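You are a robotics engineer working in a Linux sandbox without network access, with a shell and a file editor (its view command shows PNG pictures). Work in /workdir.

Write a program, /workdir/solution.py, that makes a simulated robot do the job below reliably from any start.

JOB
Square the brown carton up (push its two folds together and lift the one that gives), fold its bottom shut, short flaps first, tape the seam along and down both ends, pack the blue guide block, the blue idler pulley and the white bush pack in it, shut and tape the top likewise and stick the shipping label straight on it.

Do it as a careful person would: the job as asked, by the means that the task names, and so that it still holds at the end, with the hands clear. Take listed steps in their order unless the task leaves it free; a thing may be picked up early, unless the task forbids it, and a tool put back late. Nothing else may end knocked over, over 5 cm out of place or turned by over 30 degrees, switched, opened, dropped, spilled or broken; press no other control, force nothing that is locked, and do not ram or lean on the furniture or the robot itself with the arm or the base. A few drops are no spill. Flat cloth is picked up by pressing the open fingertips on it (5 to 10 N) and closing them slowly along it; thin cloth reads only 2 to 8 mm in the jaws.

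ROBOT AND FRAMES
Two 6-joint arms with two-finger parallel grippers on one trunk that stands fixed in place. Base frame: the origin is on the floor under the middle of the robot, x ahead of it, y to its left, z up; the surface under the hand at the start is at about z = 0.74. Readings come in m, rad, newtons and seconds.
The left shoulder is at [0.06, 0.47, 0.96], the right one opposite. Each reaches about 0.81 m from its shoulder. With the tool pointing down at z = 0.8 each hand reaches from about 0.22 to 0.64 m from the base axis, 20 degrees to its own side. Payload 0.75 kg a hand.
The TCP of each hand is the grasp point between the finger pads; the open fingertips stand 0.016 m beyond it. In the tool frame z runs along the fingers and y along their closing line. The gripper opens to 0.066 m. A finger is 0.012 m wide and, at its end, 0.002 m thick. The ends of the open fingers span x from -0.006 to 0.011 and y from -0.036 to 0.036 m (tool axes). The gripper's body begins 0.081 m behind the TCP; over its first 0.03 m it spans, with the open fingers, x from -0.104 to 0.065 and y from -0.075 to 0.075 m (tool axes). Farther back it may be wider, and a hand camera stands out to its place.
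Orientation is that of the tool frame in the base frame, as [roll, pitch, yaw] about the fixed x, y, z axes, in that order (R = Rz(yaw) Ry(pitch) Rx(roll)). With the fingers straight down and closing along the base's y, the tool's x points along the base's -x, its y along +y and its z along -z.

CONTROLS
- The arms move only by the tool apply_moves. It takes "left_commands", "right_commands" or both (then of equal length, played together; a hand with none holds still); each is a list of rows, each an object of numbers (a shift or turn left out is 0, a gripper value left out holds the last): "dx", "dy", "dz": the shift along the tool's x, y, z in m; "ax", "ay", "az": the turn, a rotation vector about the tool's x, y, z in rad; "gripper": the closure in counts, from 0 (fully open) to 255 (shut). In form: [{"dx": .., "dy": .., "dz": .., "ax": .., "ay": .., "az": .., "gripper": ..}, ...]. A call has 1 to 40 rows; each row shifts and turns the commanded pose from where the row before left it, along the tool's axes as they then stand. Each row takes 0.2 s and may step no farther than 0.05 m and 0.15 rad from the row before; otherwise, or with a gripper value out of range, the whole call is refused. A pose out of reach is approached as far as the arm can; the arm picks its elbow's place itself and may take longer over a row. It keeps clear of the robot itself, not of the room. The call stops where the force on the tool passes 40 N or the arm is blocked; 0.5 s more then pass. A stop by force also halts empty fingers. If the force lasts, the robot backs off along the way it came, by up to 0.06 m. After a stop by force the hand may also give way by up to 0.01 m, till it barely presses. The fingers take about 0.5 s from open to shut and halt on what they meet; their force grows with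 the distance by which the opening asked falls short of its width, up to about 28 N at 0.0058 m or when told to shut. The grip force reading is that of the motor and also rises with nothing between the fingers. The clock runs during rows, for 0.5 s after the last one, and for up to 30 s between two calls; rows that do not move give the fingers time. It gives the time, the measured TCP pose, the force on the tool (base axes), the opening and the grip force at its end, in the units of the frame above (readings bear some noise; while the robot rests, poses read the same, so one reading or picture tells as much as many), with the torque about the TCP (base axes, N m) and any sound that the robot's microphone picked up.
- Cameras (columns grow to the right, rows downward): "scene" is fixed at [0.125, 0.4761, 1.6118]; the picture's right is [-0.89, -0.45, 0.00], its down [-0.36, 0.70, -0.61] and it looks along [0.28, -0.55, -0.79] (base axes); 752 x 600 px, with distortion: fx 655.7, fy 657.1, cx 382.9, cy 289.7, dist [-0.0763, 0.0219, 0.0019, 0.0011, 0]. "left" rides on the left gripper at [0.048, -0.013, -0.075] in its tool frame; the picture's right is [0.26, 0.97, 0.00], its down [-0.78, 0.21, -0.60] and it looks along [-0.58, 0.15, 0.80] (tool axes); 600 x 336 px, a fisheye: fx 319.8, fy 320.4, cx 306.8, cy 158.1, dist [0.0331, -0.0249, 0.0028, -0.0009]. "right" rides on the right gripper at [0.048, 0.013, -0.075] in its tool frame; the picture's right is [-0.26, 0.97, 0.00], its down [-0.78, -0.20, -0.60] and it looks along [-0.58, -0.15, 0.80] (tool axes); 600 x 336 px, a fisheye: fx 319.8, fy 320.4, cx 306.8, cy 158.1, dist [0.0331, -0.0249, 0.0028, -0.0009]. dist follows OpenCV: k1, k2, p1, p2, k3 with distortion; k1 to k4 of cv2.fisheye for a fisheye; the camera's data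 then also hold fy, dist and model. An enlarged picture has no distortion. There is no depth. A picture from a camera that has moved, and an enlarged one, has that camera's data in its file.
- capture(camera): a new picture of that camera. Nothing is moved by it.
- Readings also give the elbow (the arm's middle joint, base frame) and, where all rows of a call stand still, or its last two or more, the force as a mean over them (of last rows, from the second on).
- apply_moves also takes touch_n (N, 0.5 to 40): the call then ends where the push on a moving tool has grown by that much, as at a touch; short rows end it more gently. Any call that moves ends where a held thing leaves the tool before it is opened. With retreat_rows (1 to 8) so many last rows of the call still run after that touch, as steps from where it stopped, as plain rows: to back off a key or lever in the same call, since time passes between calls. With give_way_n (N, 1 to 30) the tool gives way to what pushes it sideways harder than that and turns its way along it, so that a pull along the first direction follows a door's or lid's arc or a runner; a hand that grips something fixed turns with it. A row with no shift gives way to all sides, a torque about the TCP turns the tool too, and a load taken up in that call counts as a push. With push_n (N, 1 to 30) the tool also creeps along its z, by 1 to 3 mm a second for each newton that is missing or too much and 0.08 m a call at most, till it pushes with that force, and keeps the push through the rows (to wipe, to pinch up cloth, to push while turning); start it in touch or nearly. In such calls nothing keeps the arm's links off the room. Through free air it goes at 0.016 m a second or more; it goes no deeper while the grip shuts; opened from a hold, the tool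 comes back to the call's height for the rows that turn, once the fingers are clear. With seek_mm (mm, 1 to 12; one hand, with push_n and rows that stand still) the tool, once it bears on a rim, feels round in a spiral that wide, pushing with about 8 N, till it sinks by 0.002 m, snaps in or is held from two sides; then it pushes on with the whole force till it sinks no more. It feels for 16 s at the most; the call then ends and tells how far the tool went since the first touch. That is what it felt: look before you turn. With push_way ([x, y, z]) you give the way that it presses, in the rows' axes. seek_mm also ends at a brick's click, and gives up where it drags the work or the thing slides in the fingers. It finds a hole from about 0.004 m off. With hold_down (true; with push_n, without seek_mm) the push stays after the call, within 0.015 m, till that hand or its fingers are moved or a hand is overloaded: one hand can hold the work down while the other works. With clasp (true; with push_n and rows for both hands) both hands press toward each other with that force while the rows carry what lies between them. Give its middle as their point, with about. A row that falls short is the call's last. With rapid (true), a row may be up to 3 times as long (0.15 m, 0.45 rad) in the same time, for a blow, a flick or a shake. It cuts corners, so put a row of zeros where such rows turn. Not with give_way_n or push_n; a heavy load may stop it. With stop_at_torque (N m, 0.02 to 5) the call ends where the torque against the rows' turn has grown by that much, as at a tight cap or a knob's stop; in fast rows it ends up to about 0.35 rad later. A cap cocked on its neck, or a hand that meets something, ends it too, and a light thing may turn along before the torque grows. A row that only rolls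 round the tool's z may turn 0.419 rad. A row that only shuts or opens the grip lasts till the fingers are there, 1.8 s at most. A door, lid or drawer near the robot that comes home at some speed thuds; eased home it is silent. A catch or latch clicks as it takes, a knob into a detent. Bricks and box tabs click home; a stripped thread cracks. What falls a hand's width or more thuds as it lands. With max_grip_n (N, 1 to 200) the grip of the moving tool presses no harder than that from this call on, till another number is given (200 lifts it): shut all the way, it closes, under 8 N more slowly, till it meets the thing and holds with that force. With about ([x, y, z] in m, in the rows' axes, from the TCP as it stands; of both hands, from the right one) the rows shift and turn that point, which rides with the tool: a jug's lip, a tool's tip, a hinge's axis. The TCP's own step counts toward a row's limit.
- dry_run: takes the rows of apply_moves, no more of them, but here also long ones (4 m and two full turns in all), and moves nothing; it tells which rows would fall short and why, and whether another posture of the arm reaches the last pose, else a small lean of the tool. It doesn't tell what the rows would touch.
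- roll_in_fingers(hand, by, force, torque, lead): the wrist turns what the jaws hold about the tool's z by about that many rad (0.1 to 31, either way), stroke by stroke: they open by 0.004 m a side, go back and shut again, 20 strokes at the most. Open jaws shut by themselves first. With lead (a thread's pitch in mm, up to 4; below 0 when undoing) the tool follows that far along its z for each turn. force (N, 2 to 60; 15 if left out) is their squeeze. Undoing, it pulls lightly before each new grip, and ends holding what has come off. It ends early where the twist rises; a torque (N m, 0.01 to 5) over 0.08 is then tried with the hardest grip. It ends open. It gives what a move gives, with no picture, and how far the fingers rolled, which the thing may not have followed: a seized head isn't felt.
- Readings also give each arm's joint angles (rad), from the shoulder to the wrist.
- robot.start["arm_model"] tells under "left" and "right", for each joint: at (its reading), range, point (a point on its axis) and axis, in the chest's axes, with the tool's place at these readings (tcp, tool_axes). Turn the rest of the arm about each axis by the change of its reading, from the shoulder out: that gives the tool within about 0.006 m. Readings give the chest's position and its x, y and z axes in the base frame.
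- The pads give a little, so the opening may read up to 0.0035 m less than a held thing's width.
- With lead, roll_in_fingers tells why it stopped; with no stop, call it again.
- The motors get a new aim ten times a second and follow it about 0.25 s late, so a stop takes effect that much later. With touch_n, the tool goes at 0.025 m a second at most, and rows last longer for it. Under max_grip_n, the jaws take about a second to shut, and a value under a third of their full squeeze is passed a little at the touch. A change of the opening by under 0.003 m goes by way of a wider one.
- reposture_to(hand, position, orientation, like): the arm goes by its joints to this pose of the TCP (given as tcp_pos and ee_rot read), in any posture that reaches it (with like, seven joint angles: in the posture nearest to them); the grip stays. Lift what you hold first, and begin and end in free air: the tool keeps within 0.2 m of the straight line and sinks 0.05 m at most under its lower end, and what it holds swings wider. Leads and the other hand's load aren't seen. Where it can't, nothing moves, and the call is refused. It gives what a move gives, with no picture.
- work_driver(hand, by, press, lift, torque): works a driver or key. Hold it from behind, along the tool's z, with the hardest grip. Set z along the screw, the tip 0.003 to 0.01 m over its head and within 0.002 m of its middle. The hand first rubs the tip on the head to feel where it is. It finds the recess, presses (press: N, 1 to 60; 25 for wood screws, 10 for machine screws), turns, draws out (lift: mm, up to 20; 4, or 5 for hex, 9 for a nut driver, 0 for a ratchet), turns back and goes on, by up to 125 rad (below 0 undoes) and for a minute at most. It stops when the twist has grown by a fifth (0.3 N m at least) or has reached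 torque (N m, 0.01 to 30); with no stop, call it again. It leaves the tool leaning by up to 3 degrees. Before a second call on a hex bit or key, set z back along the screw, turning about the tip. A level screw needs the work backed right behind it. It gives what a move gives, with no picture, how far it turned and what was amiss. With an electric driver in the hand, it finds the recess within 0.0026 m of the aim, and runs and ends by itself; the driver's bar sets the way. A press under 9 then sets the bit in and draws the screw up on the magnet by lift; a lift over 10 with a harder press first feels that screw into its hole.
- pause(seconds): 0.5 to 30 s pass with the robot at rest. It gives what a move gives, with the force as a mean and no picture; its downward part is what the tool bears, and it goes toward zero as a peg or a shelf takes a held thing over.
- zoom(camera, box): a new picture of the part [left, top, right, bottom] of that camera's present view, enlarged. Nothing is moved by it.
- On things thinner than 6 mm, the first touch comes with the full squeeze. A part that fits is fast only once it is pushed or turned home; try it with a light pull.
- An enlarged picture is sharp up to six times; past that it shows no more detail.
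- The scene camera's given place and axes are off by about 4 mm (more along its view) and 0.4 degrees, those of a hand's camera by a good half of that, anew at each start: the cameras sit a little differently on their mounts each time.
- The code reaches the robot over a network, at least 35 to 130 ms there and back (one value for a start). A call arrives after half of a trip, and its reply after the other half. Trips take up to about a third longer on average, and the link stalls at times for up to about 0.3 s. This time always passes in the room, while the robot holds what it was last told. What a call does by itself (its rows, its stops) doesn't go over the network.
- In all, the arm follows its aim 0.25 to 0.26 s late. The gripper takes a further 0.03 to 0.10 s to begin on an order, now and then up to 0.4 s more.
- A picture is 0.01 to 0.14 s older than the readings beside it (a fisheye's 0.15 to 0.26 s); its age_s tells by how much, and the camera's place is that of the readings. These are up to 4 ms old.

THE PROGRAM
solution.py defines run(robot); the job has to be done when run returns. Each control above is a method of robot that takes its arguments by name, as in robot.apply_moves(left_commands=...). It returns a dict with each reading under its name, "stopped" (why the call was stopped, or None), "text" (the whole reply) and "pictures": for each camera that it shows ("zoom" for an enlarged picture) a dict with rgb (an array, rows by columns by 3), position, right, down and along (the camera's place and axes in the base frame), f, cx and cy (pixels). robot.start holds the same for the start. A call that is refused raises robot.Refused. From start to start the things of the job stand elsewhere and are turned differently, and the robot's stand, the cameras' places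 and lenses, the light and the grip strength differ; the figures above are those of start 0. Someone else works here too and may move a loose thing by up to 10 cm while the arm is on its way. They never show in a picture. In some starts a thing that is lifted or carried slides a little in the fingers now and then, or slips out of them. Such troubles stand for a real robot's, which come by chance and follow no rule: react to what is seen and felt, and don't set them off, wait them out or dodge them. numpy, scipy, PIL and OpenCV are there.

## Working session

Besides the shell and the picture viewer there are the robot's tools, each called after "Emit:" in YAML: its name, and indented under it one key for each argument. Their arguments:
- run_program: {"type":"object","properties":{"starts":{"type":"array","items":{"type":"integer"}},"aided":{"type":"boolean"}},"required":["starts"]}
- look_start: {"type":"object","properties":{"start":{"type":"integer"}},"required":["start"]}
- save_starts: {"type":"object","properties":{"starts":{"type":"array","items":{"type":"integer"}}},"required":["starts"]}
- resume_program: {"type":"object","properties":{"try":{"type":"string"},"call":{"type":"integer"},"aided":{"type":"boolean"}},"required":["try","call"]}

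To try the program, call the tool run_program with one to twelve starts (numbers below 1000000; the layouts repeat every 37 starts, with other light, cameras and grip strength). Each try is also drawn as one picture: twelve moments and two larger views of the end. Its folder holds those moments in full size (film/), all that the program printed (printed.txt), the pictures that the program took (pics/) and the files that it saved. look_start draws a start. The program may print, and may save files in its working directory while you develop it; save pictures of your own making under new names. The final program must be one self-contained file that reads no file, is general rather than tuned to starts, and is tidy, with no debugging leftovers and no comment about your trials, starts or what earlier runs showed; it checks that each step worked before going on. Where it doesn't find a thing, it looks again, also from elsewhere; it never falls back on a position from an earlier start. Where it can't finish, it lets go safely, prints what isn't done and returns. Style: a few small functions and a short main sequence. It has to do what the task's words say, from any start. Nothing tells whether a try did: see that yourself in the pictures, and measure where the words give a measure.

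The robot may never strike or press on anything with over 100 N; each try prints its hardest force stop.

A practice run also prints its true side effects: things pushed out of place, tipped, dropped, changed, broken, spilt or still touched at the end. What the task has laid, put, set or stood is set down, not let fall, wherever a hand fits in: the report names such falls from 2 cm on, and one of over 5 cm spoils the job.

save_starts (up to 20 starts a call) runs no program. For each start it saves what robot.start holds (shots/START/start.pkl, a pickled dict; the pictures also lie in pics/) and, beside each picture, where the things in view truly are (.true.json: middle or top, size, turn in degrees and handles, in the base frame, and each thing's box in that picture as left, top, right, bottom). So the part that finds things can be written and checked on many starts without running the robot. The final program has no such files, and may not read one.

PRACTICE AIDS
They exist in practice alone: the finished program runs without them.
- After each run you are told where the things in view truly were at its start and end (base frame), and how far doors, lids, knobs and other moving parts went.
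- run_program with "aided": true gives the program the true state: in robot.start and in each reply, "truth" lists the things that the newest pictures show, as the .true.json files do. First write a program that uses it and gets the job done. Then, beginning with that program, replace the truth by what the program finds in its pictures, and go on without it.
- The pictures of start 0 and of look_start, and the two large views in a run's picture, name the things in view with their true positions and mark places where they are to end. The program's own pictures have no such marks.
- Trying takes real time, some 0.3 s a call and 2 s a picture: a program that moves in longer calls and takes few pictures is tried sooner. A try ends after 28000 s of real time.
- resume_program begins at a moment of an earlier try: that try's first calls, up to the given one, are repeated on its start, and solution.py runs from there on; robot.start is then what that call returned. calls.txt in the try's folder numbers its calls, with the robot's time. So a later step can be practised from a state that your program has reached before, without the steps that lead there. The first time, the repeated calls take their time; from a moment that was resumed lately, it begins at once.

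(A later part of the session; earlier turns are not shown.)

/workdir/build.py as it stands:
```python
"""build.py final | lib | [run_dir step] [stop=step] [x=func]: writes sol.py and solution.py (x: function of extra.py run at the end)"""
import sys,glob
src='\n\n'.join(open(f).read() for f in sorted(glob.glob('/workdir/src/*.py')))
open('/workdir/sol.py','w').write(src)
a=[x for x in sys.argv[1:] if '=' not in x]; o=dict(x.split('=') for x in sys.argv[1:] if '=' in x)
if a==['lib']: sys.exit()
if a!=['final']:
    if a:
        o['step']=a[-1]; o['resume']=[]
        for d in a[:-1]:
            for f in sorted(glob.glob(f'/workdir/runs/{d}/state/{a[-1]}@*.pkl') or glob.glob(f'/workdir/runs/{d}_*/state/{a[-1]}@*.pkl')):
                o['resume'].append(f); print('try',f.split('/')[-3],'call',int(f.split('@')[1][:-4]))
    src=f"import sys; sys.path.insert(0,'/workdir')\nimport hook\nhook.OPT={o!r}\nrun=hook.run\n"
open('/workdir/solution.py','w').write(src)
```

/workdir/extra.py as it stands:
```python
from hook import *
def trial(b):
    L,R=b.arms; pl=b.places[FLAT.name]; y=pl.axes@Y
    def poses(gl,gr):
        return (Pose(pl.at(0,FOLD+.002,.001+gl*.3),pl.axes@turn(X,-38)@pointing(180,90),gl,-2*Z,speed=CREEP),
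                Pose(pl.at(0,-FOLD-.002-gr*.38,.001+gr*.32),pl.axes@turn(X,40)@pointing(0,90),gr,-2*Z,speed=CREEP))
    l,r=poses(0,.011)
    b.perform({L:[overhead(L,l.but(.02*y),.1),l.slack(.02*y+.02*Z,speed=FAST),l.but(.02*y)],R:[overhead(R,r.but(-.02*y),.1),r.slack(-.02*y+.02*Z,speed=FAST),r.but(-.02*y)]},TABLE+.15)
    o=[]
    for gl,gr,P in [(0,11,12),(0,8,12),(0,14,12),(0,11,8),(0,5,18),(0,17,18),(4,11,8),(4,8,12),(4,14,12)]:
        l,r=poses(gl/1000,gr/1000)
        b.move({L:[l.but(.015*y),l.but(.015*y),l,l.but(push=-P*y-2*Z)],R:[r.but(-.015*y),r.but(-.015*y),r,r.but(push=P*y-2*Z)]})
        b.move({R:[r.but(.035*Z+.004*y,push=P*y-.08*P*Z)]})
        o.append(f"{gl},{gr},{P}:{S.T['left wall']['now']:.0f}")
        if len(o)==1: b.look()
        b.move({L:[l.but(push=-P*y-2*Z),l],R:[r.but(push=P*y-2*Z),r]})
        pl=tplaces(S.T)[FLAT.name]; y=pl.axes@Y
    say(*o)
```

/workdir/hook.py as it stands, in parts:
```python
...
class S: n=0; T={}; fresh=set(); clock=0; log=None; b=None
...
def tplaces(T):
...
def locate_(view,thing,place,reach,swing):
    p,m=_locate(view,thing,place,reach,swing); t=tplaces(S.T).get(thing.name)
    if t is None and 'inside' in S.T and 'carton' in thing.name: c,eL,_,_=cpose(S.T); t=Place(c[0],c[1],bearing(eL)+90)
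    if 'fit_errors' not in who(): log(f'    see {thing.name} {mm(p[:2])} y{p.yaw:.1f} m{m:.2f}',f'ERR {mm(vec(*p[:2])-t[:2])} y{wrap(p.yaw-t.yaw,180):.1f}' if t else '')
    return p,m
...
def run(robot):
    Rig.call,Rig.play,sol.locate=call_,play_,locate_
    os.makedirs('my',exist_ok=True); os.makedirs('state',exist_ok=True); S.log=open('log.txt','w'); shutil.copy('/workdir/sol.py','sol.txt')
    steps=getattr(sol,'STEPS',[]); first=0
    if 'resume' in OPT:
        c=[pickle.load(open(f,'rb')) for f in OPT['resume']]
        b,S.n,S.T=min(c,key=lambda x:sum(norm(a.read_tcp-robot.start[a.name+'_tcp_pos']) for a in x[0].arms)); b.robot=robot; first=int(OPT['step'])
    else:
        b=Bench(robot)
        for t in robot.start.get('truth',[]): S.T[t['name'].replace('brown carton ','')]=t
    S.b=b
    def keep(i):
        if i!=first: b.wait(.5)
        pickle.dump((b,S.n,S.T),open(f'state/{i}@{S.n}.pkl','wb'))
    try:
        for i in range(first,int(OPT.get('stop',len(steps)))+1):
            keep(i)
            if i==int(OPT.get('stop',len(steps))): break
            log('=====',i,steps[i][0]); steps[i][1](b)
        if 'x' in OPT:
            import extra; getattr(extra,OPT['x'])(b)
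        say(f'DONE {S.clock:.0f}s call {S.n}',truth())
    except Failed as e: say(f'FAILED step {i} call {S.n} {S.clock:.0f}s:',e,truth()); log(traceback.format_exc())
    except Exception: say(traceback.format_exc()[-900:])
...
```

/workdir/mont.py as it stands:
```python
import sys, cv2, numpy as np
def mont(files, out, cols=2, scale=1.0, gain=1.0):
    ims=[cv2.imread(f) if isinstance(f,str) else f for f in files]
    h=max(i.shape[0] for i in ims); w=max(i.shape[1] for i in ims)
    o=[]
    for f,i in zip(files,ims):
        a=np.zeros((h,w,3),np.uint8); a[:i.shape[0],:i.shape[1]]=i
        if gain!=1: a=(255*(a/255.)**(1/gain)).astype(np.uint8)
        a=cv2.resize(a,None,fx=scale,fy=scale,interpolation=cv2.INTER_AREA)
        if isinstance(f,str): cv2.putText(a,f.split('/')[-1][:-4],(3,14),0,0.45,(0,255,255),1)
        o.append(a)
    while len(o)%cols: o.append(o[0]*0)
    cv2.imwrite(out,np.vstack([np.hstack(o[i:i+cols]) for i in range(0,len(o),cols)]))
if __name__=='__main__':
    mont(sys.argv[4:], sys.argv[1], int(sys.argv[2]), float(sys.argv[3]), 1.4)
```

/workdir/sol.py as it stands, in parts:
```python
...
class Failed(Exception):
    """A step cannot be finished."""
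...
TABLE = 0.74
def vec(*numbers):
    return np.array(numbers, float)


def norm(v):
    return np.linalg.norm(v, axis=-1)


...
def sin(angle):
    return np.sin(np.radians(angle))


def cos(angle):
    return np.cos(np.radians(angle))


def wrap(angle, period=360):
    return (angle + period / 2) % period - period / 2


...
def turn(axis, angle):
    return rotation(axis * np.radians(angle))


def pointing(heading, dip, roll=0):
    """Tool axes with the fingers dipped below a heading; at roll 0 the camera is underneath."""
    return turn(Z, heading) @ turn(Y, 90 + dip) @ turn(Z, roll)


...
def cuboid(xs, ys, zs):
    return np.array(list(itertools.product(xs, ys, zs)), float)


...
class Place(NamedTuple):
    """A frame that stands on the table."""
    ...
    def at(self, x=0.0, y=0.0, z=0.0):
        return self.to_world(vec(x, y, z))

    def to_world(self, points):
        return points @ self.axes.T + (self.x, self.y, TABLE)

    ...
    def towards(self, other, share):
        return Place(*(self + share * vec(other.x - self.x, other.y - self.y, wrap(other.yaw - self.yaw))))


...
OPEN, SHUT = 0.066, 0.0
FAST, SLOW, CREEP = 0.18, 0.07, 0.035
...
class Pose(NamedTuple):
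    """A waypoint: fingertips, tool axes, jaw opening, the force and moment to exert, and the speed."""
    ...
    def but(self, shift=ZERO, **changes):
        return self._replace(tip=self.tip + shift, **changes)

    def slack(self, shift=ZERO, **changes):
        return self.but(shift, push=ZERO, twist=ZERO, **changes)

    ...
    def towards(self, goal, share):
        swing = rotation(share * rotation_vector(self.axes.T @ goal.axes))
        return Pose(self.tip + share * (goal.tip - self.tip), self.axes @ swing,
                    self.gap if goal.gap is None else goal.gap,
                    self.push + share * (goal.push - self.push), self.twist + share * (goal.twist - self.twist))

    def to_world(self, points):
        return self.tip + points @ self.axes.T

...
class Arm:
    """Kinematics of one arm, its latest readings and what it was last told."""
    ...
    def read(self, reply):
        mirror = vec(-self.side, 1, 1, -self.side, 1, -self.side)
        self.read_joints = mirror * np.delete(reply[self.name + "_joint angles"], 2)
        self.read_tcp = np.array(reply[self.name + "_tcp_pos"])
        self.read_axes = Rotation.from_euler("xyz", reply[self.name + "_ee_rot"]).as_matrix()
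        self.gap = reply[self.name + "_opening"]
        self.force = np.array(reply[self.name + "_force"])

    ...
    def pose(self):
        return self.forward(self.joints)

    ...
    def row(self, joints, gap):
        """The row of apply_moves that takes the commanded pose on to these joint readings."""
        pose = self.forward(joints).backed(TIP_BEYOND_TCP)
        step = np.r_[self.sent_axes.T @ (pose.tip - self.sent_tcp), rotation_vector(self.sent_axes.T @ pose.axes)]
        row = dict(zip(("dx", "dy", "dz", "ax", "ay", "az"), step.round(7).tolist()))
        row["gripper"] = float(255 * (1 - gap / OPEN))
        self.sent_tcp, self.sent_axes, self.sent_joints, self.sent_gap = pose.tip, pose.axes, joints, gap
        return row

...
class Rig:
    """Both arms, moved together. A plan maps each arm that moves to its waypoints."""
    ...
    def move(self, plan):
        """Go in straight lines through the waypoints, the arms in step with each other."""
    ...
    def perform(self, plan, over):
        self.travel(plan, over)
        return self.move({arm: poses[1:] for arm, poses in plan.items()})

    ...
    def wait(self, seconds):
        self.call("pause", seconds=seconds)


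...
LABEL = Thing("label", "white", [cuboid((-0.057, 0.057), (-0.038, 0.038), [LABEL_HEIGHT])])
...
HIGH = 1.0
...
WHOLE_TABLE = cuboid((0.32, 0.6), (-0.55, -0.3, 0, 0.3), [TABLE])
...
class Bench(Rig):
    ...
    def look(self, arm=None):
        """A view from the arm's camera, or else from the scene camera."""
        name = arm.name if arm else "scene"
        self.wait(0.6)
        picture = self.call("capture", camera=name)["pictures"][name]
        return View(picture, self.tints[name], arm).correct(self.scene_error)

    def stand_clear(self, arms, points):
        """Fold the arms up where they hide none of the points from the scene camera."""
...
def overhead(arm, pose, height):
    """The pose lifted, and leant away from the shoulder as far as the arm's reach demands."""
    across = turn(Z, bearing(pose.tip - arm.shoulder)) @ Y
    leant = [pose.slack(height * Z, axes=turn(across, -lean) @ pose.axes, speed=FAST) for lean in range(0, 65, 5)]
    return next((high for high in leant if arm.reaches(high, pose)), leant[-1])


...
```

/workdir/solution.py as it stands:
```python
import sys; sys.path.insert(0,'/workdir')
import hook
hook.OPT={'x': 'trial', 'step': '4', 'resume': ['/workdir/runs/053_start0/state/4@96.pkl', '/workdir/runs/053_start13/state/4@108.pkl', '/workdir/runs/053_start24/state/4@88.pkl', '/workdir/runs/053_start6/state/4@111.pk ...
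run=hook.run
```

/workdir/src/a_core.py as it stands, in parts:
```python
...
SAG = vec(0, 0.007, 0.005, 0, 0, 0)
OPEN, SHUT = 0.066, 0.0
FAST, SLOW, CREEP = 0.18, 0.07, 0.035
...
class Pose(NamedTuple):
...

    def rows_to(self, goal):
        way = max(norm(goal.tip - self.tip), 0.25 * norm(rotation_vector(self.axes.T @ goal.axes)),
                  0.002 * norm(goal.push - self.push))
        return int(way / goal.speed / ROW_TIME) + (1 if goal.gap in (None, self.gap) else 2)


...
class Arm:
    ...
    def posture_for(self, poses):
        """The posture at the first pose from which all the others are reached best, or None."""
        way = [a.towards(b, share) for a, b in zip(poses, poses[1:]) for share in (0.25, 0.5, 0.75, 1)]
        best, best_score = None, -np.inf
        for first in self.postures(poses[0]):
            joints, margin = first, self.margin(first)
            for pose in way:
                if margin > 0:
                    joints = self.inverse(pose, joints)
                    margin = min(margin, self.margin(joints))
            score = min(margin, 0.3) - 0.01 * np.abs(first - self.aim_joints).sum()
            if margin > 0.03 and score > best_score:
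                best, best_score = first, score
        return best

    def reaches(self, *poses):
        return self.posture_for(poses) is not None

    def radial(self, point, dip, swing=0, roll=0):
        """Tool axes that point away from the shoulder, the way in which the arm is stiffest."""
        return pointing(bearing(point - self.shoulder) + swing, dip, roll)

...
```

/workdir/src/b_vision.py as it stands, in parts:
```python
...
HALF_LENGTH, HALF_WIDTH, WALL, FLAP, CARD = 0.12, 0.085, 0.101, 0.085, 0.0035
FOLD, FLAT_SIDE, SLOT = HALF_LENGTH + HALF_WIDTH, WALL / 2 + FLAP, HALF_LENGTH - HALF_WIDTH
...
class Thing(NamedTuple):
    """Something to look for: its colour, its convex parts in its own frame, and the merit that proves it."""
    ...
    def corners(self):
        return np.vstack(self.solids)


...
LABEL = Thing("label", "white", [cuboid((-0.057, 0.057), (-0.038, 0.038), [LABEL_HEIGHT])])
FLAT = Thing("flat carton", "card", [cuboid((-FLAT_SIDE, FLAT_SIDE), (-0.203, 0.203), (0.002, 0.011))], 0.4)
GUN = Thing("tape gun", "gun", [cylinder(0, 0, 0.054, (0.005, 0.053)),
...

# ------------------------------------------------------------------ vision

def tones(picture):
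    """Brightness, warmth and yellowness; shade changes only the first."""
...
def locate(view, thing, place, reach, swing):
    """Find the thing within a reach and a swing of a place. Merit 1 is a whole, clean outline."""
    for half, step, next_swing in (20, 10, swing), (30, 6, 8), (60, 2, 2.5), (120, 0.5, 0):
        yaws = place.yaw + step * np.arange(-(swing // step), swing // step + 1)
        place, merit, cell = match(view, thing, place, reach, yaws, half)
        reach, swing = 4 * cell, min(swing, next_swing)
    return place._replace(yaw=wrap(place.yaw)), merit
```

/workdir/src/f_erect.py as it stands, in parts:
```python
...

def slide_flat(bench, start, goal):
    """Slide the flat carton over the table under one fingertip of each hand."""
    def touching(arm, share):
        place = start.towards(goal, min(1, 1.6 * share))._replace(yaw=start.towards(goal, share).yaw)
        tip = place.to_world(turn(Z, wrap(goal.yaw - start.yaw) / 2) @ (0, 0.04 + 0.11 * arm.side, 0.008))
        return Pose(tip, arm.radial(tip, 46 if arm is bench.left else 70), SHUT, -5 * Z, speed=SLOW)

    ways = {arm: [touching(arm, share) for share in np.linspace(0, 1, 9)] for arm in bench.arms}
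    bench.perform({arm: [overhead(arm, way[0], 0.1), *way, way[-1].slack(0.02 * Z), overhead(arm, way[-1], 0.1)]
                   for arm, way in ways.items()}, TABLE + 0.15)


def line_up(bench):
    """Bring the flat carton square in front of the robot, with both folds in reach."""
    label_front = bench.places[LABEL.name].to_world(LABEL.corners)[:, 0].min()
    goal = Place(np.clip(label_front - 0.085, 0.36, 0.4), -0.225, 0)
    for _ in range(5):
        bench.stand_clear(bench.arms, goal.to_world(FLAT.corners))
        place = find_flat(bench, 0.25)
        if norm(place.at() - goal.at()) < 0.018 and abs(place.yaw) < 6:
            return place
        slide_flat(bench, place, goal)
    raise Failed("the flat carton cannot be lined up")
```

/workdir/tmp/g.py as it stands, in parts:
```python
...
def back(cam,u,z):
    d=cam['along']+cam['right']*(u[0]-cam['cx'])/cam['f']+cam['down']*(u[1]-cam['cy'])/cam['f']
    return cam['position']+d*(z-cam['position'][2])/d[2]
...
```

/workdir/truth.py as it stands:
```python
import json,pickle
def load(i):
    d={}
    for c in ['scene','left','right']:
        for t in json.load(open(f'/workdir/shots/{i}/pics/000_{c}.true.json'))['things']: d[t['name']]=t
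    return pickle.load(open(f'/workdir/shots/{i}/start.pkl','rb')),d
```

```bash
cd /workdir && cut -c1-190 runs/054_start6/log.txt | sed 's/trial<<module>//' | tail -32
```

```text
[128] 237s  | l 416,-20,743 e 2,-0,2 f -3,15,1 o0 | r 416,-436,745 e 2,2,1 f 4,-14,-2 o10 || C 415,-144,828 y0 up-0.01 fb0 lw2 rw2
[129] 239s  | l 416,-21,743 e 2,-0,2 f -3,14,0 o0 | r 415,-432,780 e 1,2,0 f 3,-12,-2 o10 || C 415,-144,828 y0 up-0.01 fb0 lw13 rw13
[131] pic scene 
[132] 243s  | l 419,-19,743 e 5,1,2 f -2,4,2 o0 | r 414,-436,745 e -0,3,1 f -9,-1,10 o10 || C 416,-143,827 y-1 up-0.00 fb0 lw2
[133] 246s  | l 419,-23,744 e 1,-2,3 f -2,14,2 o0 | r 413,-437,744 e 2,1,0 f 3,-13,-0 o6 || C 418,-147,827 y-2 up-0.01 fb0 lw2
[134] 248s  | l 419,-24,745 e 1,-3,4 f -2,13,2 o0 | r 411,-433,779 e 1,1,1 f 3,-13,-2 o6 || C 418,-147,827 y-2 up0.00 fb0 lw13
[135] 251s  | l 421,-23,745 e 3,-2,4 f -1,3,5 o0 | r 413,-437,745 e 2,1,2 f -4,-3,7 o8 || C 419,-146,827 y-2 up-0.00 fb0 lw2
[136] 254s  | l 427,-25,743 e 3,-1,2 f -3,14,2 o0 | r 411,-441,747 e 3,2,1 f 1,-12,1 o12 || C 422,-148,827 y-3 up-0.01 fb0 lw2
[137] 256s  | l 428,-25,744 e 4,-1,3 f -3,14,1 o0 | r 409,-437,781 e 1,2,1 f 2,-11,-2 o13 || C 422,-149,827 y-3 up-0.01 fb0 lw13
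[138] 258s  | l 429,-25,744 e 5,-1,3 f 0,2,2 o0 | r 408,-441,746 e -0,2,1 f -5,-0,6 o13 || C 422,-148,827 y-3 up-0.00 fb0 lw2
[139] 261s  | l 428,-29,742 e -0,-3,1 f -4,11,3 o0 | r 409,-444,746 e 3,-1,1 f 0,-10,0 o10 || C 422,-152,827 y-3 up-0.00 fb0 lw2
[140] 263s  | l 429,-29,743 e 1,-3,2 f -2,12,1 o0 | r 408,-441,780 e 2,-1,0 f 2,-9,-2 o10 || C 422,-151,837 y-3 up-0.00 fb0 lw2
[141] 265s  | l 433,-27,742 e 4,-1,1 f 1,1,2 o0 | r 408,-443,745 e 2,1,1 f -6,-2,9 o10 || C 425,-150,827 y-4 up-0.01 fb0 lw2
[142] 269s  | l 433,-30,742 e 1,-2,1 f -2,20,1 o0 | r 405,-441,743 e 1,2,1 f -0,-17,-2 o2 || C 425,-153,827 y-4 up-0.00 fb0 lw2
[143] 271s  | l 434,-31,743 e 1,-2,2 f -2,20,1 o0 | r 405,-440,776 e 2,-1,-2 f 1,-18,-2 o3 || C 425,-153,837 y-4 up-0.00 fb0 lw2
[144] 274s  | l 435,-28,742 e 3,-0,1 f -4,5,3 o0 | r 404,-440,743 e 1,3,1 f -7,-0,7 o3 || C 426,-152,827 y-5 up-0.00 fb0 ft0 lw2
[145] 278s  | l 429,-41,745 e -8,-11,4 f -0,16,1 o0 | r 402,-439,748 e 2,10,1 f 3,-13,-1 o18 || C 424,-164,831 y-4 up-0.01 bb0 fb0 ft0 lw2
  ! call 146  stopped in row 6 (right hand): the held thing left the tool; the commanded pose is now the measured one {}
[147] 281s  | l 415,-53,745 e -21,-22,4 f 4,1,-0 o0 || C 413,-176,839 y-3 up-0.00 bb0 bt0 fb0 ft0 lw2
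[147] 281s  | l 415,-53,745 e -21,-22,4 f 4,1,-0 o0 | r 399,-438,783 e 1,-3,0 f -1,-3,2 o24 || C 413,-176,839 y-3 up-0.00 bb0 bt0 fb0 ft0 lw2
[148] 284s  | l 429,-38,742 e -8,-7,1 f 1,-6,0 o0 | r 402,-441,751 e 2,8,5 f -7,5,13 o26 || C 414,-176,829 y-2 up-0.01 bb0 bt0 fb0 ft0 lw2
[149] 288s  | l 404,-68,749 e -14,-14,6 f -3,2,2 o4 | r 408,-462,751 e 5,10,6 f 1,0,2 o26 || C 409,-196,829 y0 up-0.01 bb0 bt0 fb0 ft0 lw2
[150] 289s  | l 404,-69,750 e -13,-15,7 f -2,2,1 o4 | r 406,-458,781 e 3,10,2 f 4,-2,0 o22 || C 408,-193,838 y0 up-0.01 bb0 bt0 fb0 ft0 lw2
[151] 292s  | l 422,-56,748 e 4,-2,6 f -0,-0,2 o4 | r 405,-460,750 e 3,12,5 f -7,7,14 o24 || C 407,-191,828 y0 up-0.00 bb0 bt0 fb0 ft0 lw2
[152] 296s  | l 386,-89,750 e -21,-20,8 f -2,4,2 o4 | r 412,-479,750 e 5,7,7 f 2,-10,9 o23 || C 405,-210,828 y2 up-0.00 bb0 bt0 fb0 ft0 lw2
[153] 297s  | l 388,-87,749 e -19,-18,7 f -3,8,2 o5 | r 409,-477,778 e 2,5,-0 f 3,-8,0 o21 || C 406,-208,837 y1 up-0.00 bb0 bt0 fb0 ft0 lw2
[154] 300s  | l 411,-71,747 e 4,-2,5 f 2,-0,1 o4 | r 409,-478,749 e 2,8,6 f -10,6,18 o22 || C 407,-207,828 y1 up-0.00 bb0 bt0 fb0 ft0 lw2
[155] 303s  | l 386,-103,749 e -19,-18,7 f -4,5,1 o4 | r 416,-495,750 e 4,9,4 f 2,-7,5 o21 || C 408,-224,828 y2 up-0.01 bb0 bt0 fb0 ft0 lw2
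[156] 306s  | l 388,-102,749 e -17,-17,6 f -4,8,3 o5 | r 414,-493,780 e 2,7,-1 f 3,-7,0 o19 || C 409,-222,837 y1 up-0.00 bb0 bt0 fb0 ft0 lw2
[157] 308s  | l 411,-86,746 e 6,-1,4 f 1,-1,1 o4 | r 414,-495,749 e 2,9,4 f -5,5,10 o20 || C 410,-221,827 y1 up-0.00 bb0 bt0 fb0 ft0 lw2
0,11,12:14 0,8,12:13 0,14,12:14 0,11,8:2 0,5,18:2 0,17,18:2 4,11,8:2 4,8,12:2 4,14,12:2
DONE 308s call 157 C 410,-221,827 y1 up-0.00 bb0 bt0 fb0 ft0 lw2
```

```bash
cd /workdir
python3 - <<'E'
p='src/b_vision.py'; s=open(p).read()
s=s.replace('''

# ------------------------------------------------------------------ vision''','''

def lying_tube(angle):
    """The carton opened by an angle, in the frame in which it lay flat."""
    lower = cuboid((-FLAT_SIDE, FLAT_SIDE), (-SLOT, FOLD), [0.002])
    return Thing("carton", "card", [np.vstack([lower, lower + 2 * HALF_WIDTH * vec(0, -cos(angle), sin(angle))])], 0.4)


def standing_box(height):
    return Thing("carton", "card", [cuboid((-HALF_WIDTH, HALF_WIDTH), (-HALF_LENGTH, HALF_LENGTH), (0, height))], 0.4)


# ------------------------------------------------------------------ vision''').replace('Thing("flat carton"','Thing("carton"')
open(p,'w').write(s)
E
cat >> src/f_erect.py <<'E'


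def on_fold(place, angle, ahead=0, down=0, speed=SLOW):
    """The right hand with its upper fingertip in the fold, when the carton is opened by this angle."""
    axes = place.axes @ turn(X, np.interp(angle, (60, 135), (40, -5))) @ pointing(0, 90)
    fold = place.at(0, -SLOT - 2 * HALF_WIDTH * cos(angle), CARD + 2 * HALF_WIDTH * sin(angle))
    return Pose(fold - 0.0075 * axes[:, 1], axes, 0.011, place.axes @ (0, ahead, -down), speed=speed)


def raise_fold(bench, place):
    """Push the folds together, lift the right one and bend the carton beyond square, as it springs back."""
    left, right, way = *bench.arms, place.axes @ Y
    stop = Pose(place.at(0, FOLD + 0.002, 0.001), place.axes @ turn(X, -41) @ pointing(180, 90), SHUT, -2 * Z, speed=CREEP)
    ends = {left: stop, right: on_fold(place, 2, 0, 2, CREEP)}
    beside = {arm: end.but(0.02 * arm.side * way) for arm, end in ends.items()}
    bench.perform({arm: [overhead(arm, beside[arm], 0.1), beside[arm].slack(0.02 * Z, speed=FAST), beside[arm], end,
                         end.but(push=end.push - 15 * arm.side * way)] for arm, end in ends.items()}, TABLE + 0.15)
    stages = (14, 13, 1), (25, 8, 2), (37, 6, 2), (50, 5, 2), (63, 5, 3), (76, 4, 5), (90, 3, 9)
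    bench.move({left: [stop.but(push=stop.push - ahead * way, speed=SLOW) for _, ahead, _ in stages[:4]],
                right: [on_fold(place, *stage) for stage in stages[:4]]})
    if norm(left.pose.tip - right.pose.tip) > 2 * FOLD - 0.01:
        bench.move({arm: [end, beside[arm], overhead(arm, beside[arm], 0.1)] for arm, end in ends.items()})
        return
    bench.move({left: [left.aim], right: [on_fold(place, *stage) for stage in stages[4:]]})
    bench.move({left: [stop.slack(0.04 * way + 0.02 * Z, speed=SLOW), stop.slack(0.06 * way + 0.09 * Z, speed=FAST),
                       stop.slack(0.18 * way + 0.15 * Z, speed=FAST)]})
    bench.move({right: [on_fold(place, *stage) for stage in ((102, 1, 9), (114, 0, 8), (126, 0, 7), (136, 0, 7))]})
    bench.wait(3)
    bench.move({right: [*(on_fold(place, angle) for angle in (124, 112, 100)), on_fold(place, 90).but(0.06 * Z)]})


def find_tube(bench):
    """Where the lying carton is, and by what angle it is open."""
    place = bench.places[FLAT.name]
    bench.stand_clear(bench.arms, place.to_world(lying_tube(90).corners))
    view = bench.look()
    sightings = [(*locate(view, lying_tube(angle), place, 0.1, 20), angle) for angle in (2, 20, 40, 60, 75, 83, 90, 97, 105)]
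    bench.places[FLAT.name], _, angle = max(sightings, key=lambda sighting: sighting[1])
    return bench.places[FLAT.name], angle


def square_up(bench):
    for _ in range(4):
        raise_fold(bench, line_up(bench))
        if find_tube(bench)[1] > 70:
            return
    raise Failed("the carton does not open")


# ------------------------------------------------------------------ carrying the carton

STATION = Place(0.40, -0.15, 43)


def clasping(arm, place, height, roll, dip, squeeze=0, apart=0.0, speed=SLOW):
    """The hand on its end wall of the carton, which is rolled about its length."""
    inward = -arm.side * place.axes @ Y
    axes = pointing(min(place.yaw, 20) - 90 * arm.side, dip, -arm.side * roll)
    return Pose(place.at(z=height) - (HALF_LENGTH + apart) * inward, axes, 0.04, squeeze * inward, speed=speed)


def stand_on_end(bench):
    """Clasp the lying tube between both hands and stand it at the station, bottom up."""
    tube = bench.places[FLAT.name]
    place = Place(*tube.at(0, HALF_WIDTH)[:2], tube.yaw)
    stages = [(place, 0.2, 0, 30, 0, 0.05), (place, HALF_WIDTH, 0, 30, 0, 0.03, FAST), (place, HALF_WIDTH, 0, 30),
              (place, HALF_WIDTH, 0, 30, 10), (place, 0.185, 0, 0, 10), (place, 0.185, 45, 0, 10), (place, 0.185, 90, 0, 10),
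              *((place.towards(STATION, share), 0.165, 90, 0, 10) for share in (0.33, 0.67, 1)),
              (STATION, FLAT_SIDE - 0.004, 90, 0, 10), (STATION, FLAT_SIDE, 90, 0), (STATION, FLAT_SIDE, 90, 0, 0, 0.035),
              (STATION, 0.3, 90, 20, 0, 0.06, FAST)]
    bench.perform({arm: [clasping(arm, *stage) for stage in stages] for arm in bench.arms}, HIGH)
E
cat > src/z_main.py <<'E'
STEPS = [("find the carton", calibrate), ("find the other things", survey), ("make room", make_room),
         ("park the gun", park_gun), ("square the carton up", square_up), ("stand it on end", stand_on_end)]
E
python3 - <<'E'
p='hook.py'; s=open(p).read()
s=s.replace("b.robot=robot; first","b.robot=robot; b.places.setdefault('carton',b.places.get('flat carton')); first")
s=s.replace("if t is None and 'inside' in S.T and 'carton' in thing.name:","if 'inside' in S.T and 'carton' in thing.name and thing.corners[:,0].max()<.13:")
s=s.replace("see {thing.name} {mm","see {thing.name}{thing.corners[:,2].max()*1000:.0f} {mm")
open(p,'w').write(s)
E
cat > fake.py <<'E'
"""offline kinematic run of a step: fake.py state.pkl 'code using b' """
import sys,pickle,glob
from hook import *
class Fake:
    def __init__(s,b): s.b=b; s.t=0
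def call(b,control,**k):
    for a in b.arms:
        a.read_joints=a.aim_joints-a.joint_error; a.gap=a.sent_gap
    if control=='apply_moves': b.robot.t+=.2*len(next(iter(k.values())))+.6
    return {'stopped':None}
def load(f):
    b,n,S.T=pickle.load(open(glob.glob(f)[0],'rb')); b.robot=Fake(b); Rig.call=call; b.places.setdefault('carton',b.places.get('flat carton')); S.log=sys.stdout
    _o=Arm.order
    def order(a,*x):
        r=_o(a,*x); b.trace[a.name].append(a.aim_joints); return r
    Arm.order=order; b.trace={'left':[],'right':[]}; return b
def report(b):
    for a in b.arms:
        q=np.array(b.trace[a.name]); b.trace[a.name]=[]
        if len(q): print(a.name,'margin %.2f'%min(map(a.margin,q)),'min|q5| %.2f'%abs(q[:,4]).min(),q.min(0).round(2),q.max(0).round(2),'t',round(b.robot.t))
E
python3 build.py lib; python3 - <<'E'
from fake import *
b=load('runs/053_start0/state/5@*')
for x in (.36,.4):
  for yaw in (-6,6):
    p=Place(x,-.225,yaw); b.places['carton']=p
    try:
        b.stand_clear(b.arms,WHOLE_TABLE); raise_fold(b,p); report(b)
        b.stand_clear(b.arms,WHOLE_TABLE); stand_on_end(b); report(b)
    except Failed as e: print(x,yaw,e)
E
```

```text
left margin 0.36 min|q5| 0.07 [-0.8  -0.3   1.47 -0.   -0.91 -0.04] [0.17 0.86 1.88 2.24 1.58 0.27] t 30
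right margin 0.64 min|q5| 0.82 [-0.44 -0.3   1.53 -0.05  0.82 -1.17] [0.84 0.5  2.38 1.01 1.58 0.96] t 30
left margin 0.48 min|q5| 0.07 [-1.11 -0.3   1.62 -0.   -1.21 -2.22] [0.17 0.74 2.16 2.24 1.58 0.22] t 63
right margin 0.20 min|q5| 1.02 [-0.09 -0.35  1.03  0.    1.02 -2.82] [0.4  1.02 2.4  1.65 1.85 0.36] t 63
left margin 0.46 min|q5| 0.07 [-1.83 -0.31  1.71 -0.   -0.6  -2.14] [-0.61  0.75  2.26  2.12  1.58  0.45] t 95
right margin 0.36 min|q5| 0.97 [-0.35 -0.3   1.03 -0.07  0.97 -1.04] [0.87 0.65 2.15 1.16 1.85 0.79] t 95
left margin 0.48 min|q5| 0.07 [-1.83 -0.36  1.86 -0.   -1.21 -2.14] [-0.61  0.74  2.26  2.07  1.58  0.14] t 124
right margin 0.20 min|q5| 1.12 [-0.08 -0.3   1.03  0.    1.12 -2.69] [0.37 1.02 2.21 1.46 1.85 0.13] t 124
left margin 0.28 min|q5| 0.07 [-1.83 -0.31  1.3  -0.   -0.98 -2.14] [-0.4   0.94  2.04  2.29  1.58  0.19] t 156
right margin 0.36 min|q5| 0.86 [-0.39 -0.3   1.03 -0.06  0.86 -1.06] [0.77 0.65 2.24 1.16 1.85 0.9 ] t 156
left margin 0.41 min|q5| 0.07 [-1.11 -0.3   1.46 -0.   -1.21 -2.32] [0.17 0.8  2.16 2.28 1.58 0.19] t 190
right margin 0.20 min|q5| 1.03 [-0.08 -0.3   1.03  0.    1.03 -2.72] [0.36 1.02 2.25 1.65 1.85 0.32] t 190
left margin 0.41 min|q5| 0.07 [-1.83 -0.31  1.59 -0.   -0.66 -2.14] [-0.54  0.81  2.13  2.2   1.58  0.29] t 222
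right margin 0.36 min|q5| 1.02 [-0.31 -0.3   1.03 -0.07  1.02 -0.95] [0.81 0.66 1.99 1.16 1.85 0.73] t 222
left margin 0.48 min|q5| 0.07 [-1.11 -0.31  1.77 -0.   -1.21 -2.14] [0.17 0.74 2.16 2.12 1.58 0.13] t 254
right margin 0.20 min|q5| 1.15 [-0.07 -0.3   1.03  0.    1.15 -2.6 ] [0.35 1.02 2.05 1.47 1.85 0.11] t 254
```

```bash
cd /workdir && python3 build.py 053 4
```

```text
try 053_start0 call 96
try 053_start13 call 108
try 053_start24 call 88
try 053_start6 call 111
```

Emit:
resume_program:
  try: "053_start13"
  call: 108
  aided: true

```text
start 13: the program ran to its end; ended at 204 s after 5 calls; force stops 0; side effects: none; picture: runs/055_start13/film.png
truly, at the start (base frame, m): brown carton middle [0.354, -0.172, 0.742], turned 7.0 degrees; blue guide block middle [0.335, 0.077, 0.754], turned 50.0 degrees; brown carton inside top [0.359, -0.217, 0.828], turned 7.0 degrees; blue idler pulley middle [0.42, 0.301, 0.753], turned 165.0 degrees; white bush pack middle [0.368, 0.185, 0.755], turned 169.0 degrees; shipping label middle [0.546, 0.1, 0.815], turned -70.0 degrees; brown carton left wall middle [0.319, -0.176, 0.749], turned to 2.0 degrees (shut 90.0, open 0.0); brown carton left bottom flap middle [0.33, -0.266, 0.749], turned to 0.0 degrees (shut 90.0, open 0.0); brown carton front bottom flap middle [0.365, -0.265, 0.742], turned to 0.0 degrees (shut 90.0, open 0.0); brown carton left top flap middle [0.309, -0.087, 0.749], turned to 0.0 degrees (shut 90.0, open 0.0); brown carton front top flap middle [0.343, -0.079, 0.742], turned to 0.0 degrees (shut 90.0, open 0.0); brown carton back wall middle [0.523, -0.152, 0.752], turned to 178.0 degrees (shut 90.0, open 0.0); brown carton back bottom flap middle [0.534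, -0.245, 0.752], turned to 0.0 degrees (shut 90.0, open 0.0); brown carton back top flap middle [0.512, -0.059, 0.752], turned to 0.0 degrees (shut 90.0, open 0.0); red tape gun middle [0.413, -0.453, 0.769], turned 17.0 degrees; label feeder middle [0.571, 0.109, 0.777], turned -70.0 degrees
truly, at the end (base frame, m): brown carton middle [0.354, -0.172, 0.742], turned 7.0 degrees; blue guide block middle [0.424, 0.439, 0.754], turned 90.0 degrees; brown carton inside top [0.359, -0.217, 0.828], turned 7.0 degrees; blue idler pulley middle [0.42, 0.301, 0.753], turned 165.0 degrees; white bush pack middle [0.306, 0.437, 0.755], turned 180.0 degrees; shipping label middle [0.546, 0.1, 0.815], turned -70.0 degrees; red tape gun middle [0.483, -0.616, 0.769], turned 0.0 degrees
truly, parts that move: brown carton left wall turns from 90 (shut) to 0 (open) degrees: 2 at the start, 2 to 2 on the way, 2 at the end; brown carton left bottom flap turns from 90 (shut) to 0 (open) degrees: 0 at the start, 0 to 0 on the way, 0 at the end; brown carton front bottom flap turns from 90 (shut) to 0 (open) degrees: 0 at the start, 0 to 0 on the way, 0 at the end; brown carton left top flap turns from 90 (shut) to 0 (open) degrees: 0 at the start, 0 to 0 on the way, 0 at the end; brown carton front top flap turns from 90 (shut) to 0 (open) degrees: 0 at the start, 0 to 0 on the way, 0 at the end; brown carton back wall turns from 90 (shut) to 0 (open) degrees: 178 at the start, 178 to 178 on the way, 178 at the end; brown carton back bottom flap turns from 90 (shut) to 0 (open) degrees: 0 at the start, 0 to 0 on the way, 0 at the end; brown carton back top flap turns from 90 (shut) to 0 (open) degrees: 0 at the start, 0 to 0 on the way, 0 at the end
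FAILED step 4 call 113 203s: the left hand cannot work at [ 0.505 -0.125  0.848] C 354,-172,827 y-83 up0.00
```

```bash
cd /workdir && python3 - <<'E'
p='src/f_erect.py'; s=open(p).read()
s=s.replace("tip = place.to_world(turn(Z, wrap(goal.yaw - start.yaw) / 2) @ (0, 0.04 + 0.11 * arm.side, 0.008))",
"tip = place.at(*spot * (1 if arm is bench.left else -0.5), 0.008)")
s=s.replace("    ways = {arm: [touching","""    leftwards = 115 - start.towards(goal, 0.5).yaw
    spot = vec(0.11 * cos(leftwards), 0.17 * sin(leftwards))
    ways = {arm: [touching""")
open(p,'w').write(s)
E
python3 build.py 053 4; python3 - <<'E'
from fake import *
import truth as tr
b=load('runs/053_start0/state/5@*')
for i in range(37):
    T={k.replace('brown carton ',''):v for k,v in tr.load(i)[1].items()}; P=tplaces(T)
    if 'carton' not in P: print(i,'nocarton'); continue
    lf=P['label'].to_world(LABEL.corners)[:,0].min() if 'label' in P else .5
    goal=Place(np.clip(lf-.085,.36,.4),-.225,0)
    try: b.stand_clear(b.arms,WHOLE_TABLE); slide_flat(b,P['carton'],goal)
    except Failed as e: print(i,P['carton'],e)
E
```

```text
try 053_start0 call 96
try 053_start13 call 108
try 053_start24 call 88
try 053_start6 call 111
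21 nocarton
22 Place(x=np.float64(0.46678123539299365), y=np.float64(-0.3534383105930515), yaw=-11.0) the left hand cannot work at [ 0.305 -0.079  0.848]
27 nocarton
28 nocarton
32 nocarton
```

Emit:
resume_program:
  try: "053_start13"
  call: 108
  aided: true

```text
start 13: the program ran to its end; ended at 277 s after 35 calls; force stops 0; side effects: none; picture: runs/056_start13/film.png
truly, at the start (base frame, m): brown carton middle [0.354, -0.172, 0.742], turned 7.0 degrees; blue guide block middle [0.335, 0.077, 0.754], turned 50.0 degrees; brown carton inside top [0.359, -0.217, 0.828], turned 7.0 degrees; blue idler pulley middle [0.42, 0.301, 0.753], turned 165.0 degrees; white bush pack middle [0.368, 0.185, 0.755], turned 169.0 degrees; shipping label middle [0.546, 0.1, 0.815], turned -70.0 degrees; brown carton left wall middle [0.319, -0.176, 0.749], turned to 2.0 degrees (shut 90.0, open 0.0); brown carton left bottom flap middle [0.33, -0.266, 0.749], turned to 0.0 degrees (shut 90.0, open 0.0); brown carton front bottom flap middle [0.365, -0.265, 0.742], turned to 0.0 degrees (shut 90.0, open 0.0); brown carton left top flap middle [0.309, -0.087, 0.749], turned to 0.0 degrees (shut 90.0, open 0.0); brown carton front top flap middle [0.343, -0.079, 0.742], turned to 0.0 degrees (shut 90.0, open 0.0); brown carton back wall middle [0.523, -0.152, 0.752], turned to 178.0 degrees (shut 90.0, open 0.0); brown carton back bottom flap middle [0.534, -0.245, 0.752], turned to 0.0 degrees (shut 90.0, open 0.0); brown carton back top flap middle [0.512, -0.059, 0.752], turned to 0.0 degrees (shut 90.0, open 0.0); red tape gun middle [0.413, -0.453, 0.769], turned 17.0 degrees; label feeder middle [0.571, 0.109, 0.777], turned -70.0 degrees
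truly, at the end (base frame, m): blue guide block middle [0.424, 0.439, 0.754], turned 90.0 degrees; brown carton inside top [0.357, -0.214, 0.828], turned 9.0 degrees; blue idler pulley middle [0.42, 0.301, 0.753], turned 165.0 degrees; white bush pack middle [0.306, 0.437, 0.755], turned 180.0 degrees; shipping label middle [0.546, 0.1, 0.815], turned -70.0 degrees; brown carton back wall middle [0.518, -0.144, 0.752], turned to 178.0 degrees (shut 90.0, open 0.0); brown carton left top flap middle [0.301, -0.087, 0.749], turned to 0.0 degrees (shut 90.0, open 0.0); brown carton back bottom flap middle [0.532, -0.237, 0.752], turned to 0.0 degrees (shut 90.0, open 0.0); brown carton left wall middle [0.315, -0.176, 0.749], turned to 2.0 degrees (shut 90.0, open 0.0); brown carton front top flap middle [0.335, -0.077, 0.742], turned to -0.0 degrees (shut 90.0, open 0.0); brown carton back top flap middle [0.503, -0.051, 0.752], turned to 0.0 degrees (shut 90.0, open 0.0); brown carton right top flap middle [0.538, -0.05, 0.745], turned to 0.1 degrees (shut 90.0, open 0.0); brown carton left bottom flap middle [0.329, -0.264, 0.749], turned to 0.0 degrees (shut 90.0, open 0.0); brown carton front bottom flap middle [0.364, -0.263, 0.742], turned to 0.0 degrees (shut 90.0, open 0.0); label feeder middle [0.571, 0.109, 0.777], turned -70.0 degrees; leaflet middle [0.806, -0.198, 0.873], turned -88.0 degrees
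truly, parts that move: brown carton left wall turns from 90 (shut) to 0 (open) degrees: 2 at the start, 2 to 2 on the way, 2 at the end; brown carton left bottom flap turns from 90 (shut) to 0 (open) degrees: 0 at the start, 0 to 0 on the way, 0 at the end; brown carton front bottom flap turns from 90 (shut) to 0 (open) degrees: 0 at the start, 0 to 0 on the way, 0 at the end; brown carton left top flap turns from 90 (shut) to 0 (open) degrees: 0 at the start, 0 to 0 on the way, 0 at the end; brown carton front top flap turns from 90 (shut) to 0 (open) degrees: 0 at the start, 0 to 0 on the way, -0 at the end; brown carton back wall turns from 90 (shut) to 0 (open) degrees: 178 at the start, 178 to 178 on the way, 178 at the end; brown carton back bottom flap turns from 90 (shut) to 0 (open) degrees: 0 at the start, 0 to 0 on the way, 0 at the end; brown carton back top flap turns from 90 (shut) to 0 (open) degrees: 0 at the start, 0 to 0 on the way, 0 at the end
  ! call 115 slide_flat<line_up  {'left hand out of reach, approached as far as the arm can': "row 7 (row 7: the arm would meet the robot's body; short by 0.013 m and 0.0 rad)"}
  ! call 122 slide_flat<line_up  {'left hand out of reach, approached as far as the arm can': "row 6 (row 6: the arm would meet the robot's body; short by 0.012 m and 0.0 rad)"}
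  ! call 129 slide_flat<line_up  {'left hand out of reach, approached as far as the arm can': "row 6 (row 6: the arm would meet the robot's body; short by 0.012 m and 0.0 rad)"}
  ! call 136 slide_flat<line_up  {'left hand out of reach, approached as far as the arm can': "row 6 (row 6: the arm would meet the robot's body; short by 0.011 m and 0.0 rad)"}
  ! call 143 slide_flat<line_up  {'left hand out of reach, approached as far as the arm can': "row 6 (row 6: the arm would meet the robot's body; short by 0.011 m and 0.0 rad)"}
FAILED step 4 call 143 277s: the flat carton cannot be lined up C 350,-170,827 y-81 up-0.00 lw2 rt0
```

```bash
cd /workdir && cut -c1-190 runs/056_start13/log.txt | head -12; ls runs/056_start13/film; python3 mont.py tmp/a.png 2 0.7 runs/056_start13/my/111_scene.png runs/056_start13/film/$(ls runs/056_start13/film | tail -3| head -1)
```

```text
===== 4 square the carton up
[109] 201s stand_clear<line_up | l 326,518,1048 e 0,1,-2 f -2,-1,-2 o66 | r 267,-645,1049 e -0,-1,-1 f -1,2,-2 o66 || C 354,-172,827 y-83 up0.00
[111] pic scene views_of<find
    see carton11 437,-162 y97.2 m0.88 ERR -1,-0 y0.2
[113] pic scene find_flat<line_up
[114] 210s slide_flat<line_up | l 278,-140,853 e 1,-2,5 f -2,5,1 o0 | r 520,-172,851 e 3,2,3 f -2,-2,-0 o0 || C 354,-172,827 y-83 up0.00 lw2
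  ! call 115 slide_flat<line_up  {'left hand out of reach, approached as far as the arm can': "row 7 (row 7: the arm would meet the robot's body; short by 0.013 m and 0.0 rad)"}
[115] 212s slide_flat<line_up | l 279,-135,771 e 0,0,0 f -0,3,2 o0 | r 516,-174,758 e 0,0,0 f 0,-1,5 o0 || C 354,-171,831 y-83 up-0.01 lw2
[116] 219s stand_clear<line_up | l -12,210,1047 e -2,1,-3 f -0,-0,1 o66 | r -11,-210,1045 e -1,-1,-5 f 1,0,1 o66 || C 350,-170,827 y-81 up-0.00
[118] pic scene views_of<find
    see carton11 433,-158 y98.7 m0.87 ERR -1,-1 y-0.3
[120] pic scene find_flat<line_up
00_192s.png
01_202s.png
02_219s.png
03_220s.png
04_222s.png
05_236s.png
06_238s.png
07_252s.png
08_254s.png
09_267s.png
10_270s.png
11_277s.png
```

View /workdir/tmp/a.png

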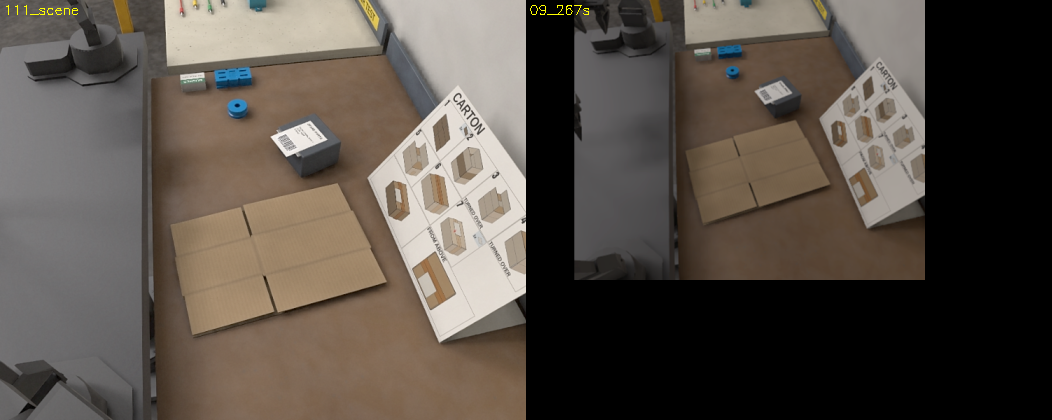

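```bash
cd /workdir && python3 - <<'E'
p='src/a_core.py'; s=open(p).read()
s=s.replace('''OPEN, SHUT = 0.066''','''HAND_CORNERS = np.vstack([cuboid((-0.02, 0.02), (-0.075, 0.075), (-0.094, -0.119)),
                          cuboid([-0.104], (-0.022, 0.022), (-0.121, -0.156)), cuboid([0.065], (-0.03, 0.03), [-0.085])])
STAND_FRONT, STAND_TOP = 0.19, 0.86
OPEN, SHUT = 0.066''')
s=s.replace('''    def rows_to(self, goal):''','''    def meets_stand(self):
        return any(x < STAND_FRONT and z < STAND_TOP for x, _, z in self.to_world(HAND_CORNERS))

    def rows_to(self, goal):''')
s=s.replace('''        best, best_score = None, -np.inf
''','''        if any(pose.meets_stand() for pose in poses):
            return None
        best, best_score = None, -np.inf
''')
open(p,'w').write(s)
p='src/f_erect.py'; s=open(p).read()
a=s.index('def slide_flat'); e=s.index('def line_up')
s=s[:a]+'''def sliding(arm, start, goal, spot):
    """Waypoints that press a fingertip on a spot of the flat carton and take it along to the goal."""
    tips = [start.towards(goal, min(1, 1.6 * share))._replace(yaw=start.towards(goal, share).yaw).at(*spot, 0.008)
            for share in np.linspace(0, 1, 9)]
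    way = [Pose(tip, arm.radial(tip, 58 - 12 * arm.side), SHUT, -5 * Z, speed=SLOW) for tip in tips]
    return [overhead(arm, way[0], 0.1), *way, way[-1].slack(0.02 * Z), overhead(arm, way[-1], 0.1)]


def slide_flat(bench, start, goal):
    """Slide the flat carton under both hands, or under the right one alone where the left does not reach."""
    plan = {bench.right: sliding(bench.right, start, goal, (0, 0))}
    for leftwards in vec(55, 75, 95, 115) - start.towards(goal, 0.5).yaw:
        spot = vec(0.11 * cos(leftwards), 0.17 * sin(leftwards))
        if bench.left.reaches(*sliding(bench.left, start, goal, spot)):
            plan = {arm: sliding(arm, start, goal, share * spot) for arm, share in zip(bench.arms, (1, -0.5))}
    bench.perform(plan, TABLE + 0.15)


'''+s[e:]
open(p,'w').write(s)
E
python3 build.py 053 4 >/dev/null; python3 - <<'E'
from fake import *
b=load('runs/053_start13/state/4@*')
slide_flat(b,Place(.437,-.162,97),Place(.4,-.225,0)); report(b)
p=Place(.36,-.225,5); b.places['carton']=p
raise_fold(b,p); stand_on_end(b)
E
```

```text
left margin 0.13 min|q5| 0.00 [-1.17  0.11  0.98 -0.06 -0.03 -0.08] [-0.08  1.09  1.96  0.01  1.03  0.06] t 16
right margin 0.54 min|q5| 0.08 [-0.6   0.01  1.62 -0.    0.08 -0.  ] [0.56 0.67 2.38 1.43 0.7  1.25] t 16
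```

Emit:
resume_program:
  try: "053_start13"
  call: 108
  aided: true

```text
start 13: the program ran to its end; ended at 308 s after 35 calls; force stops 0; side effects: none; picture: runs/057_start13/film.png
truly, at the start (base frame, m): brown carton middle [0.354, -0.172, 0.742], turned 7.0 degrees; blue guide block middle [0.335, 0.077, 0.754], turned 50.0 degrees; brown carton inside top [0.359, -0.217, 0.828], turned 7.0 degrees; blue idler pulley middle [0.42, 0.301, 0.753], turned 165.0 degrees; white bush pack middle [0.368, 0.185, 0.755], turned 169.0 degrees; shipping label middle [0.546, 0.1, 0.815], turned -70.0 degrees; brown carton left wall middle [0.319, -0.176, 0.749], turned to 2.0 degrees (shut 90.0, open 0.0); brown carton left bottom flap middle [0.33, -0.266, 0.749], turned to 0.0 degrees (shut 90.0, open 0.0); brown carton front bottom flap middle [0.365, -0.265, 0.742], turned to 0.0 degrees (shut 90.0, open 0.0); brown carton left top flap middle [0.309, -0.087, 0.749], turned to 0.0 degrees (shut 90.0, open 0.0); brown carton front top flap middle [0.343, -0.079, 0.742], turned to 0.0 degrees (shut 90.0, open 0.0); brown carton back wall middle [0.523, -0.152, 0.752], turned to 178.0 degrees (shut 90.0, open 0.0); brown carton back bottom flap middle [0.534, -0.245, 0.752], turned to 0.0 degrees (shut 90.0, open 0.0); brown carton back top flap middle [0.512, -0.059, 0.752], turned to 0.0 degrees (shut 90.0, open 0.0); red tape gun middle [0.413, -0.453, 0.769], turned 17.0 degrees; label feeder middle [0.571, 0.109, 0.777], turned -70.0 degrees
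truly, at the end (base frame, m): blue guide block middle [0.424, 0.439, 0.754], turned 90.0 degrees; blue idler pulley middle [0.42, 0.301, 0.753], turned 165.0 degrees; white bush pack middle [0.306, 0.437, 0.755], turned 180.0 degrees; shipping label middle [0.546, 0.1, 0.815], turned -70.0 degrees; brown carton left wall middle [0.296, -0.038, 0.819], turned to 60.7 degrees (shut 90.0, open 0.0); brown carton back wall middle [0.401, -0.163, 0.894], turned to 119.3 degrees (shut 90.0, open 0.0); brown carton right wall middle [0.453, -0.225, 0.817], turned to 60.7 degrees (shut 90.0, open 0.0); brown carton back top flap middle [0.473, -0.103, 0.894], turned to -0.7 degrees (shut 90.0, open 0.0); brown carton left top flap middle [0.365, 0.019, 0.818], turned to 1.2 degrees (shut 90.0, open 0.0); brown carton left bottom flap middle [0.227, -0.096, 0.819], turned to 0.0 degrees (shut 90.0, open 0.0); brown carton back bottom flap middle [0.329, -0.224, 0.894], turned to 0.0 degrees (shut 90.0, open 0.0); brown carton right top flap middle [0.522, -0.167, 0.817], turned to -0.0 degrees (shut 90.0, open 0.0); brown carton right bottom flap middle [0.384, -0.282, 0.817], turned to 0.0 degrees (shut 90.0, open 0.0); brown carton front bottom flap middle [0.276, -0.16, 0.742], turned to 0.9 degrees (shut 90.0, open 0.0); leaflet middle [0.806, -0.198, 0.873], turned -88.0 degrees; label feeder middle [0.571, 0.109, 0.777], turned -70.0 degrees
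truly, parts that move: brown carton left wall turns from 90 (shut) to 0 (open) degrees: 2 at the start, 2 to 135 on the way, 60.7 at the end; brown carton left bottom flap turns from 90 (shut) to 0 (open) degrees: 0 at the start, 0 to 0 on the way, 0 at the end; brown carton front bottom flap turns from 90 (shut) to 0 (open) degrees: 0 at the start, 0 to 1.1 on the way, 0.9 at the end; brown carton left top flap turns from 90 (shut) to 0 (open) degrees: 0 at the start, 0 to 6.8 on the way, 1.2 at the end; brown carton front top flap turns from 90 (shut) to 0 (open) degrees: 0 at the start, 0 to 0.1 on the way, 0.1 at the end; brown carton back wall turns from 90 (shut) to 0 (open) degrees: 178 at the start, 45 to 178 on the way, 119.3 at the end; brown carton back bottom flap turns from 90 (shut) to 0 (open) degrees: 0 at the start, 0 to 0 on the way, 0 at the end; brown carton back top flap turns from 90 (shut) to 0 (open) degrees: 0 at the start, -3.5 to 0 on the way, -0.7 at the end
DONE 308s call 143 C 358,-92,826 y40 up-0.15 bt0 fb0 ft0 lt1 lw60 rw60
```

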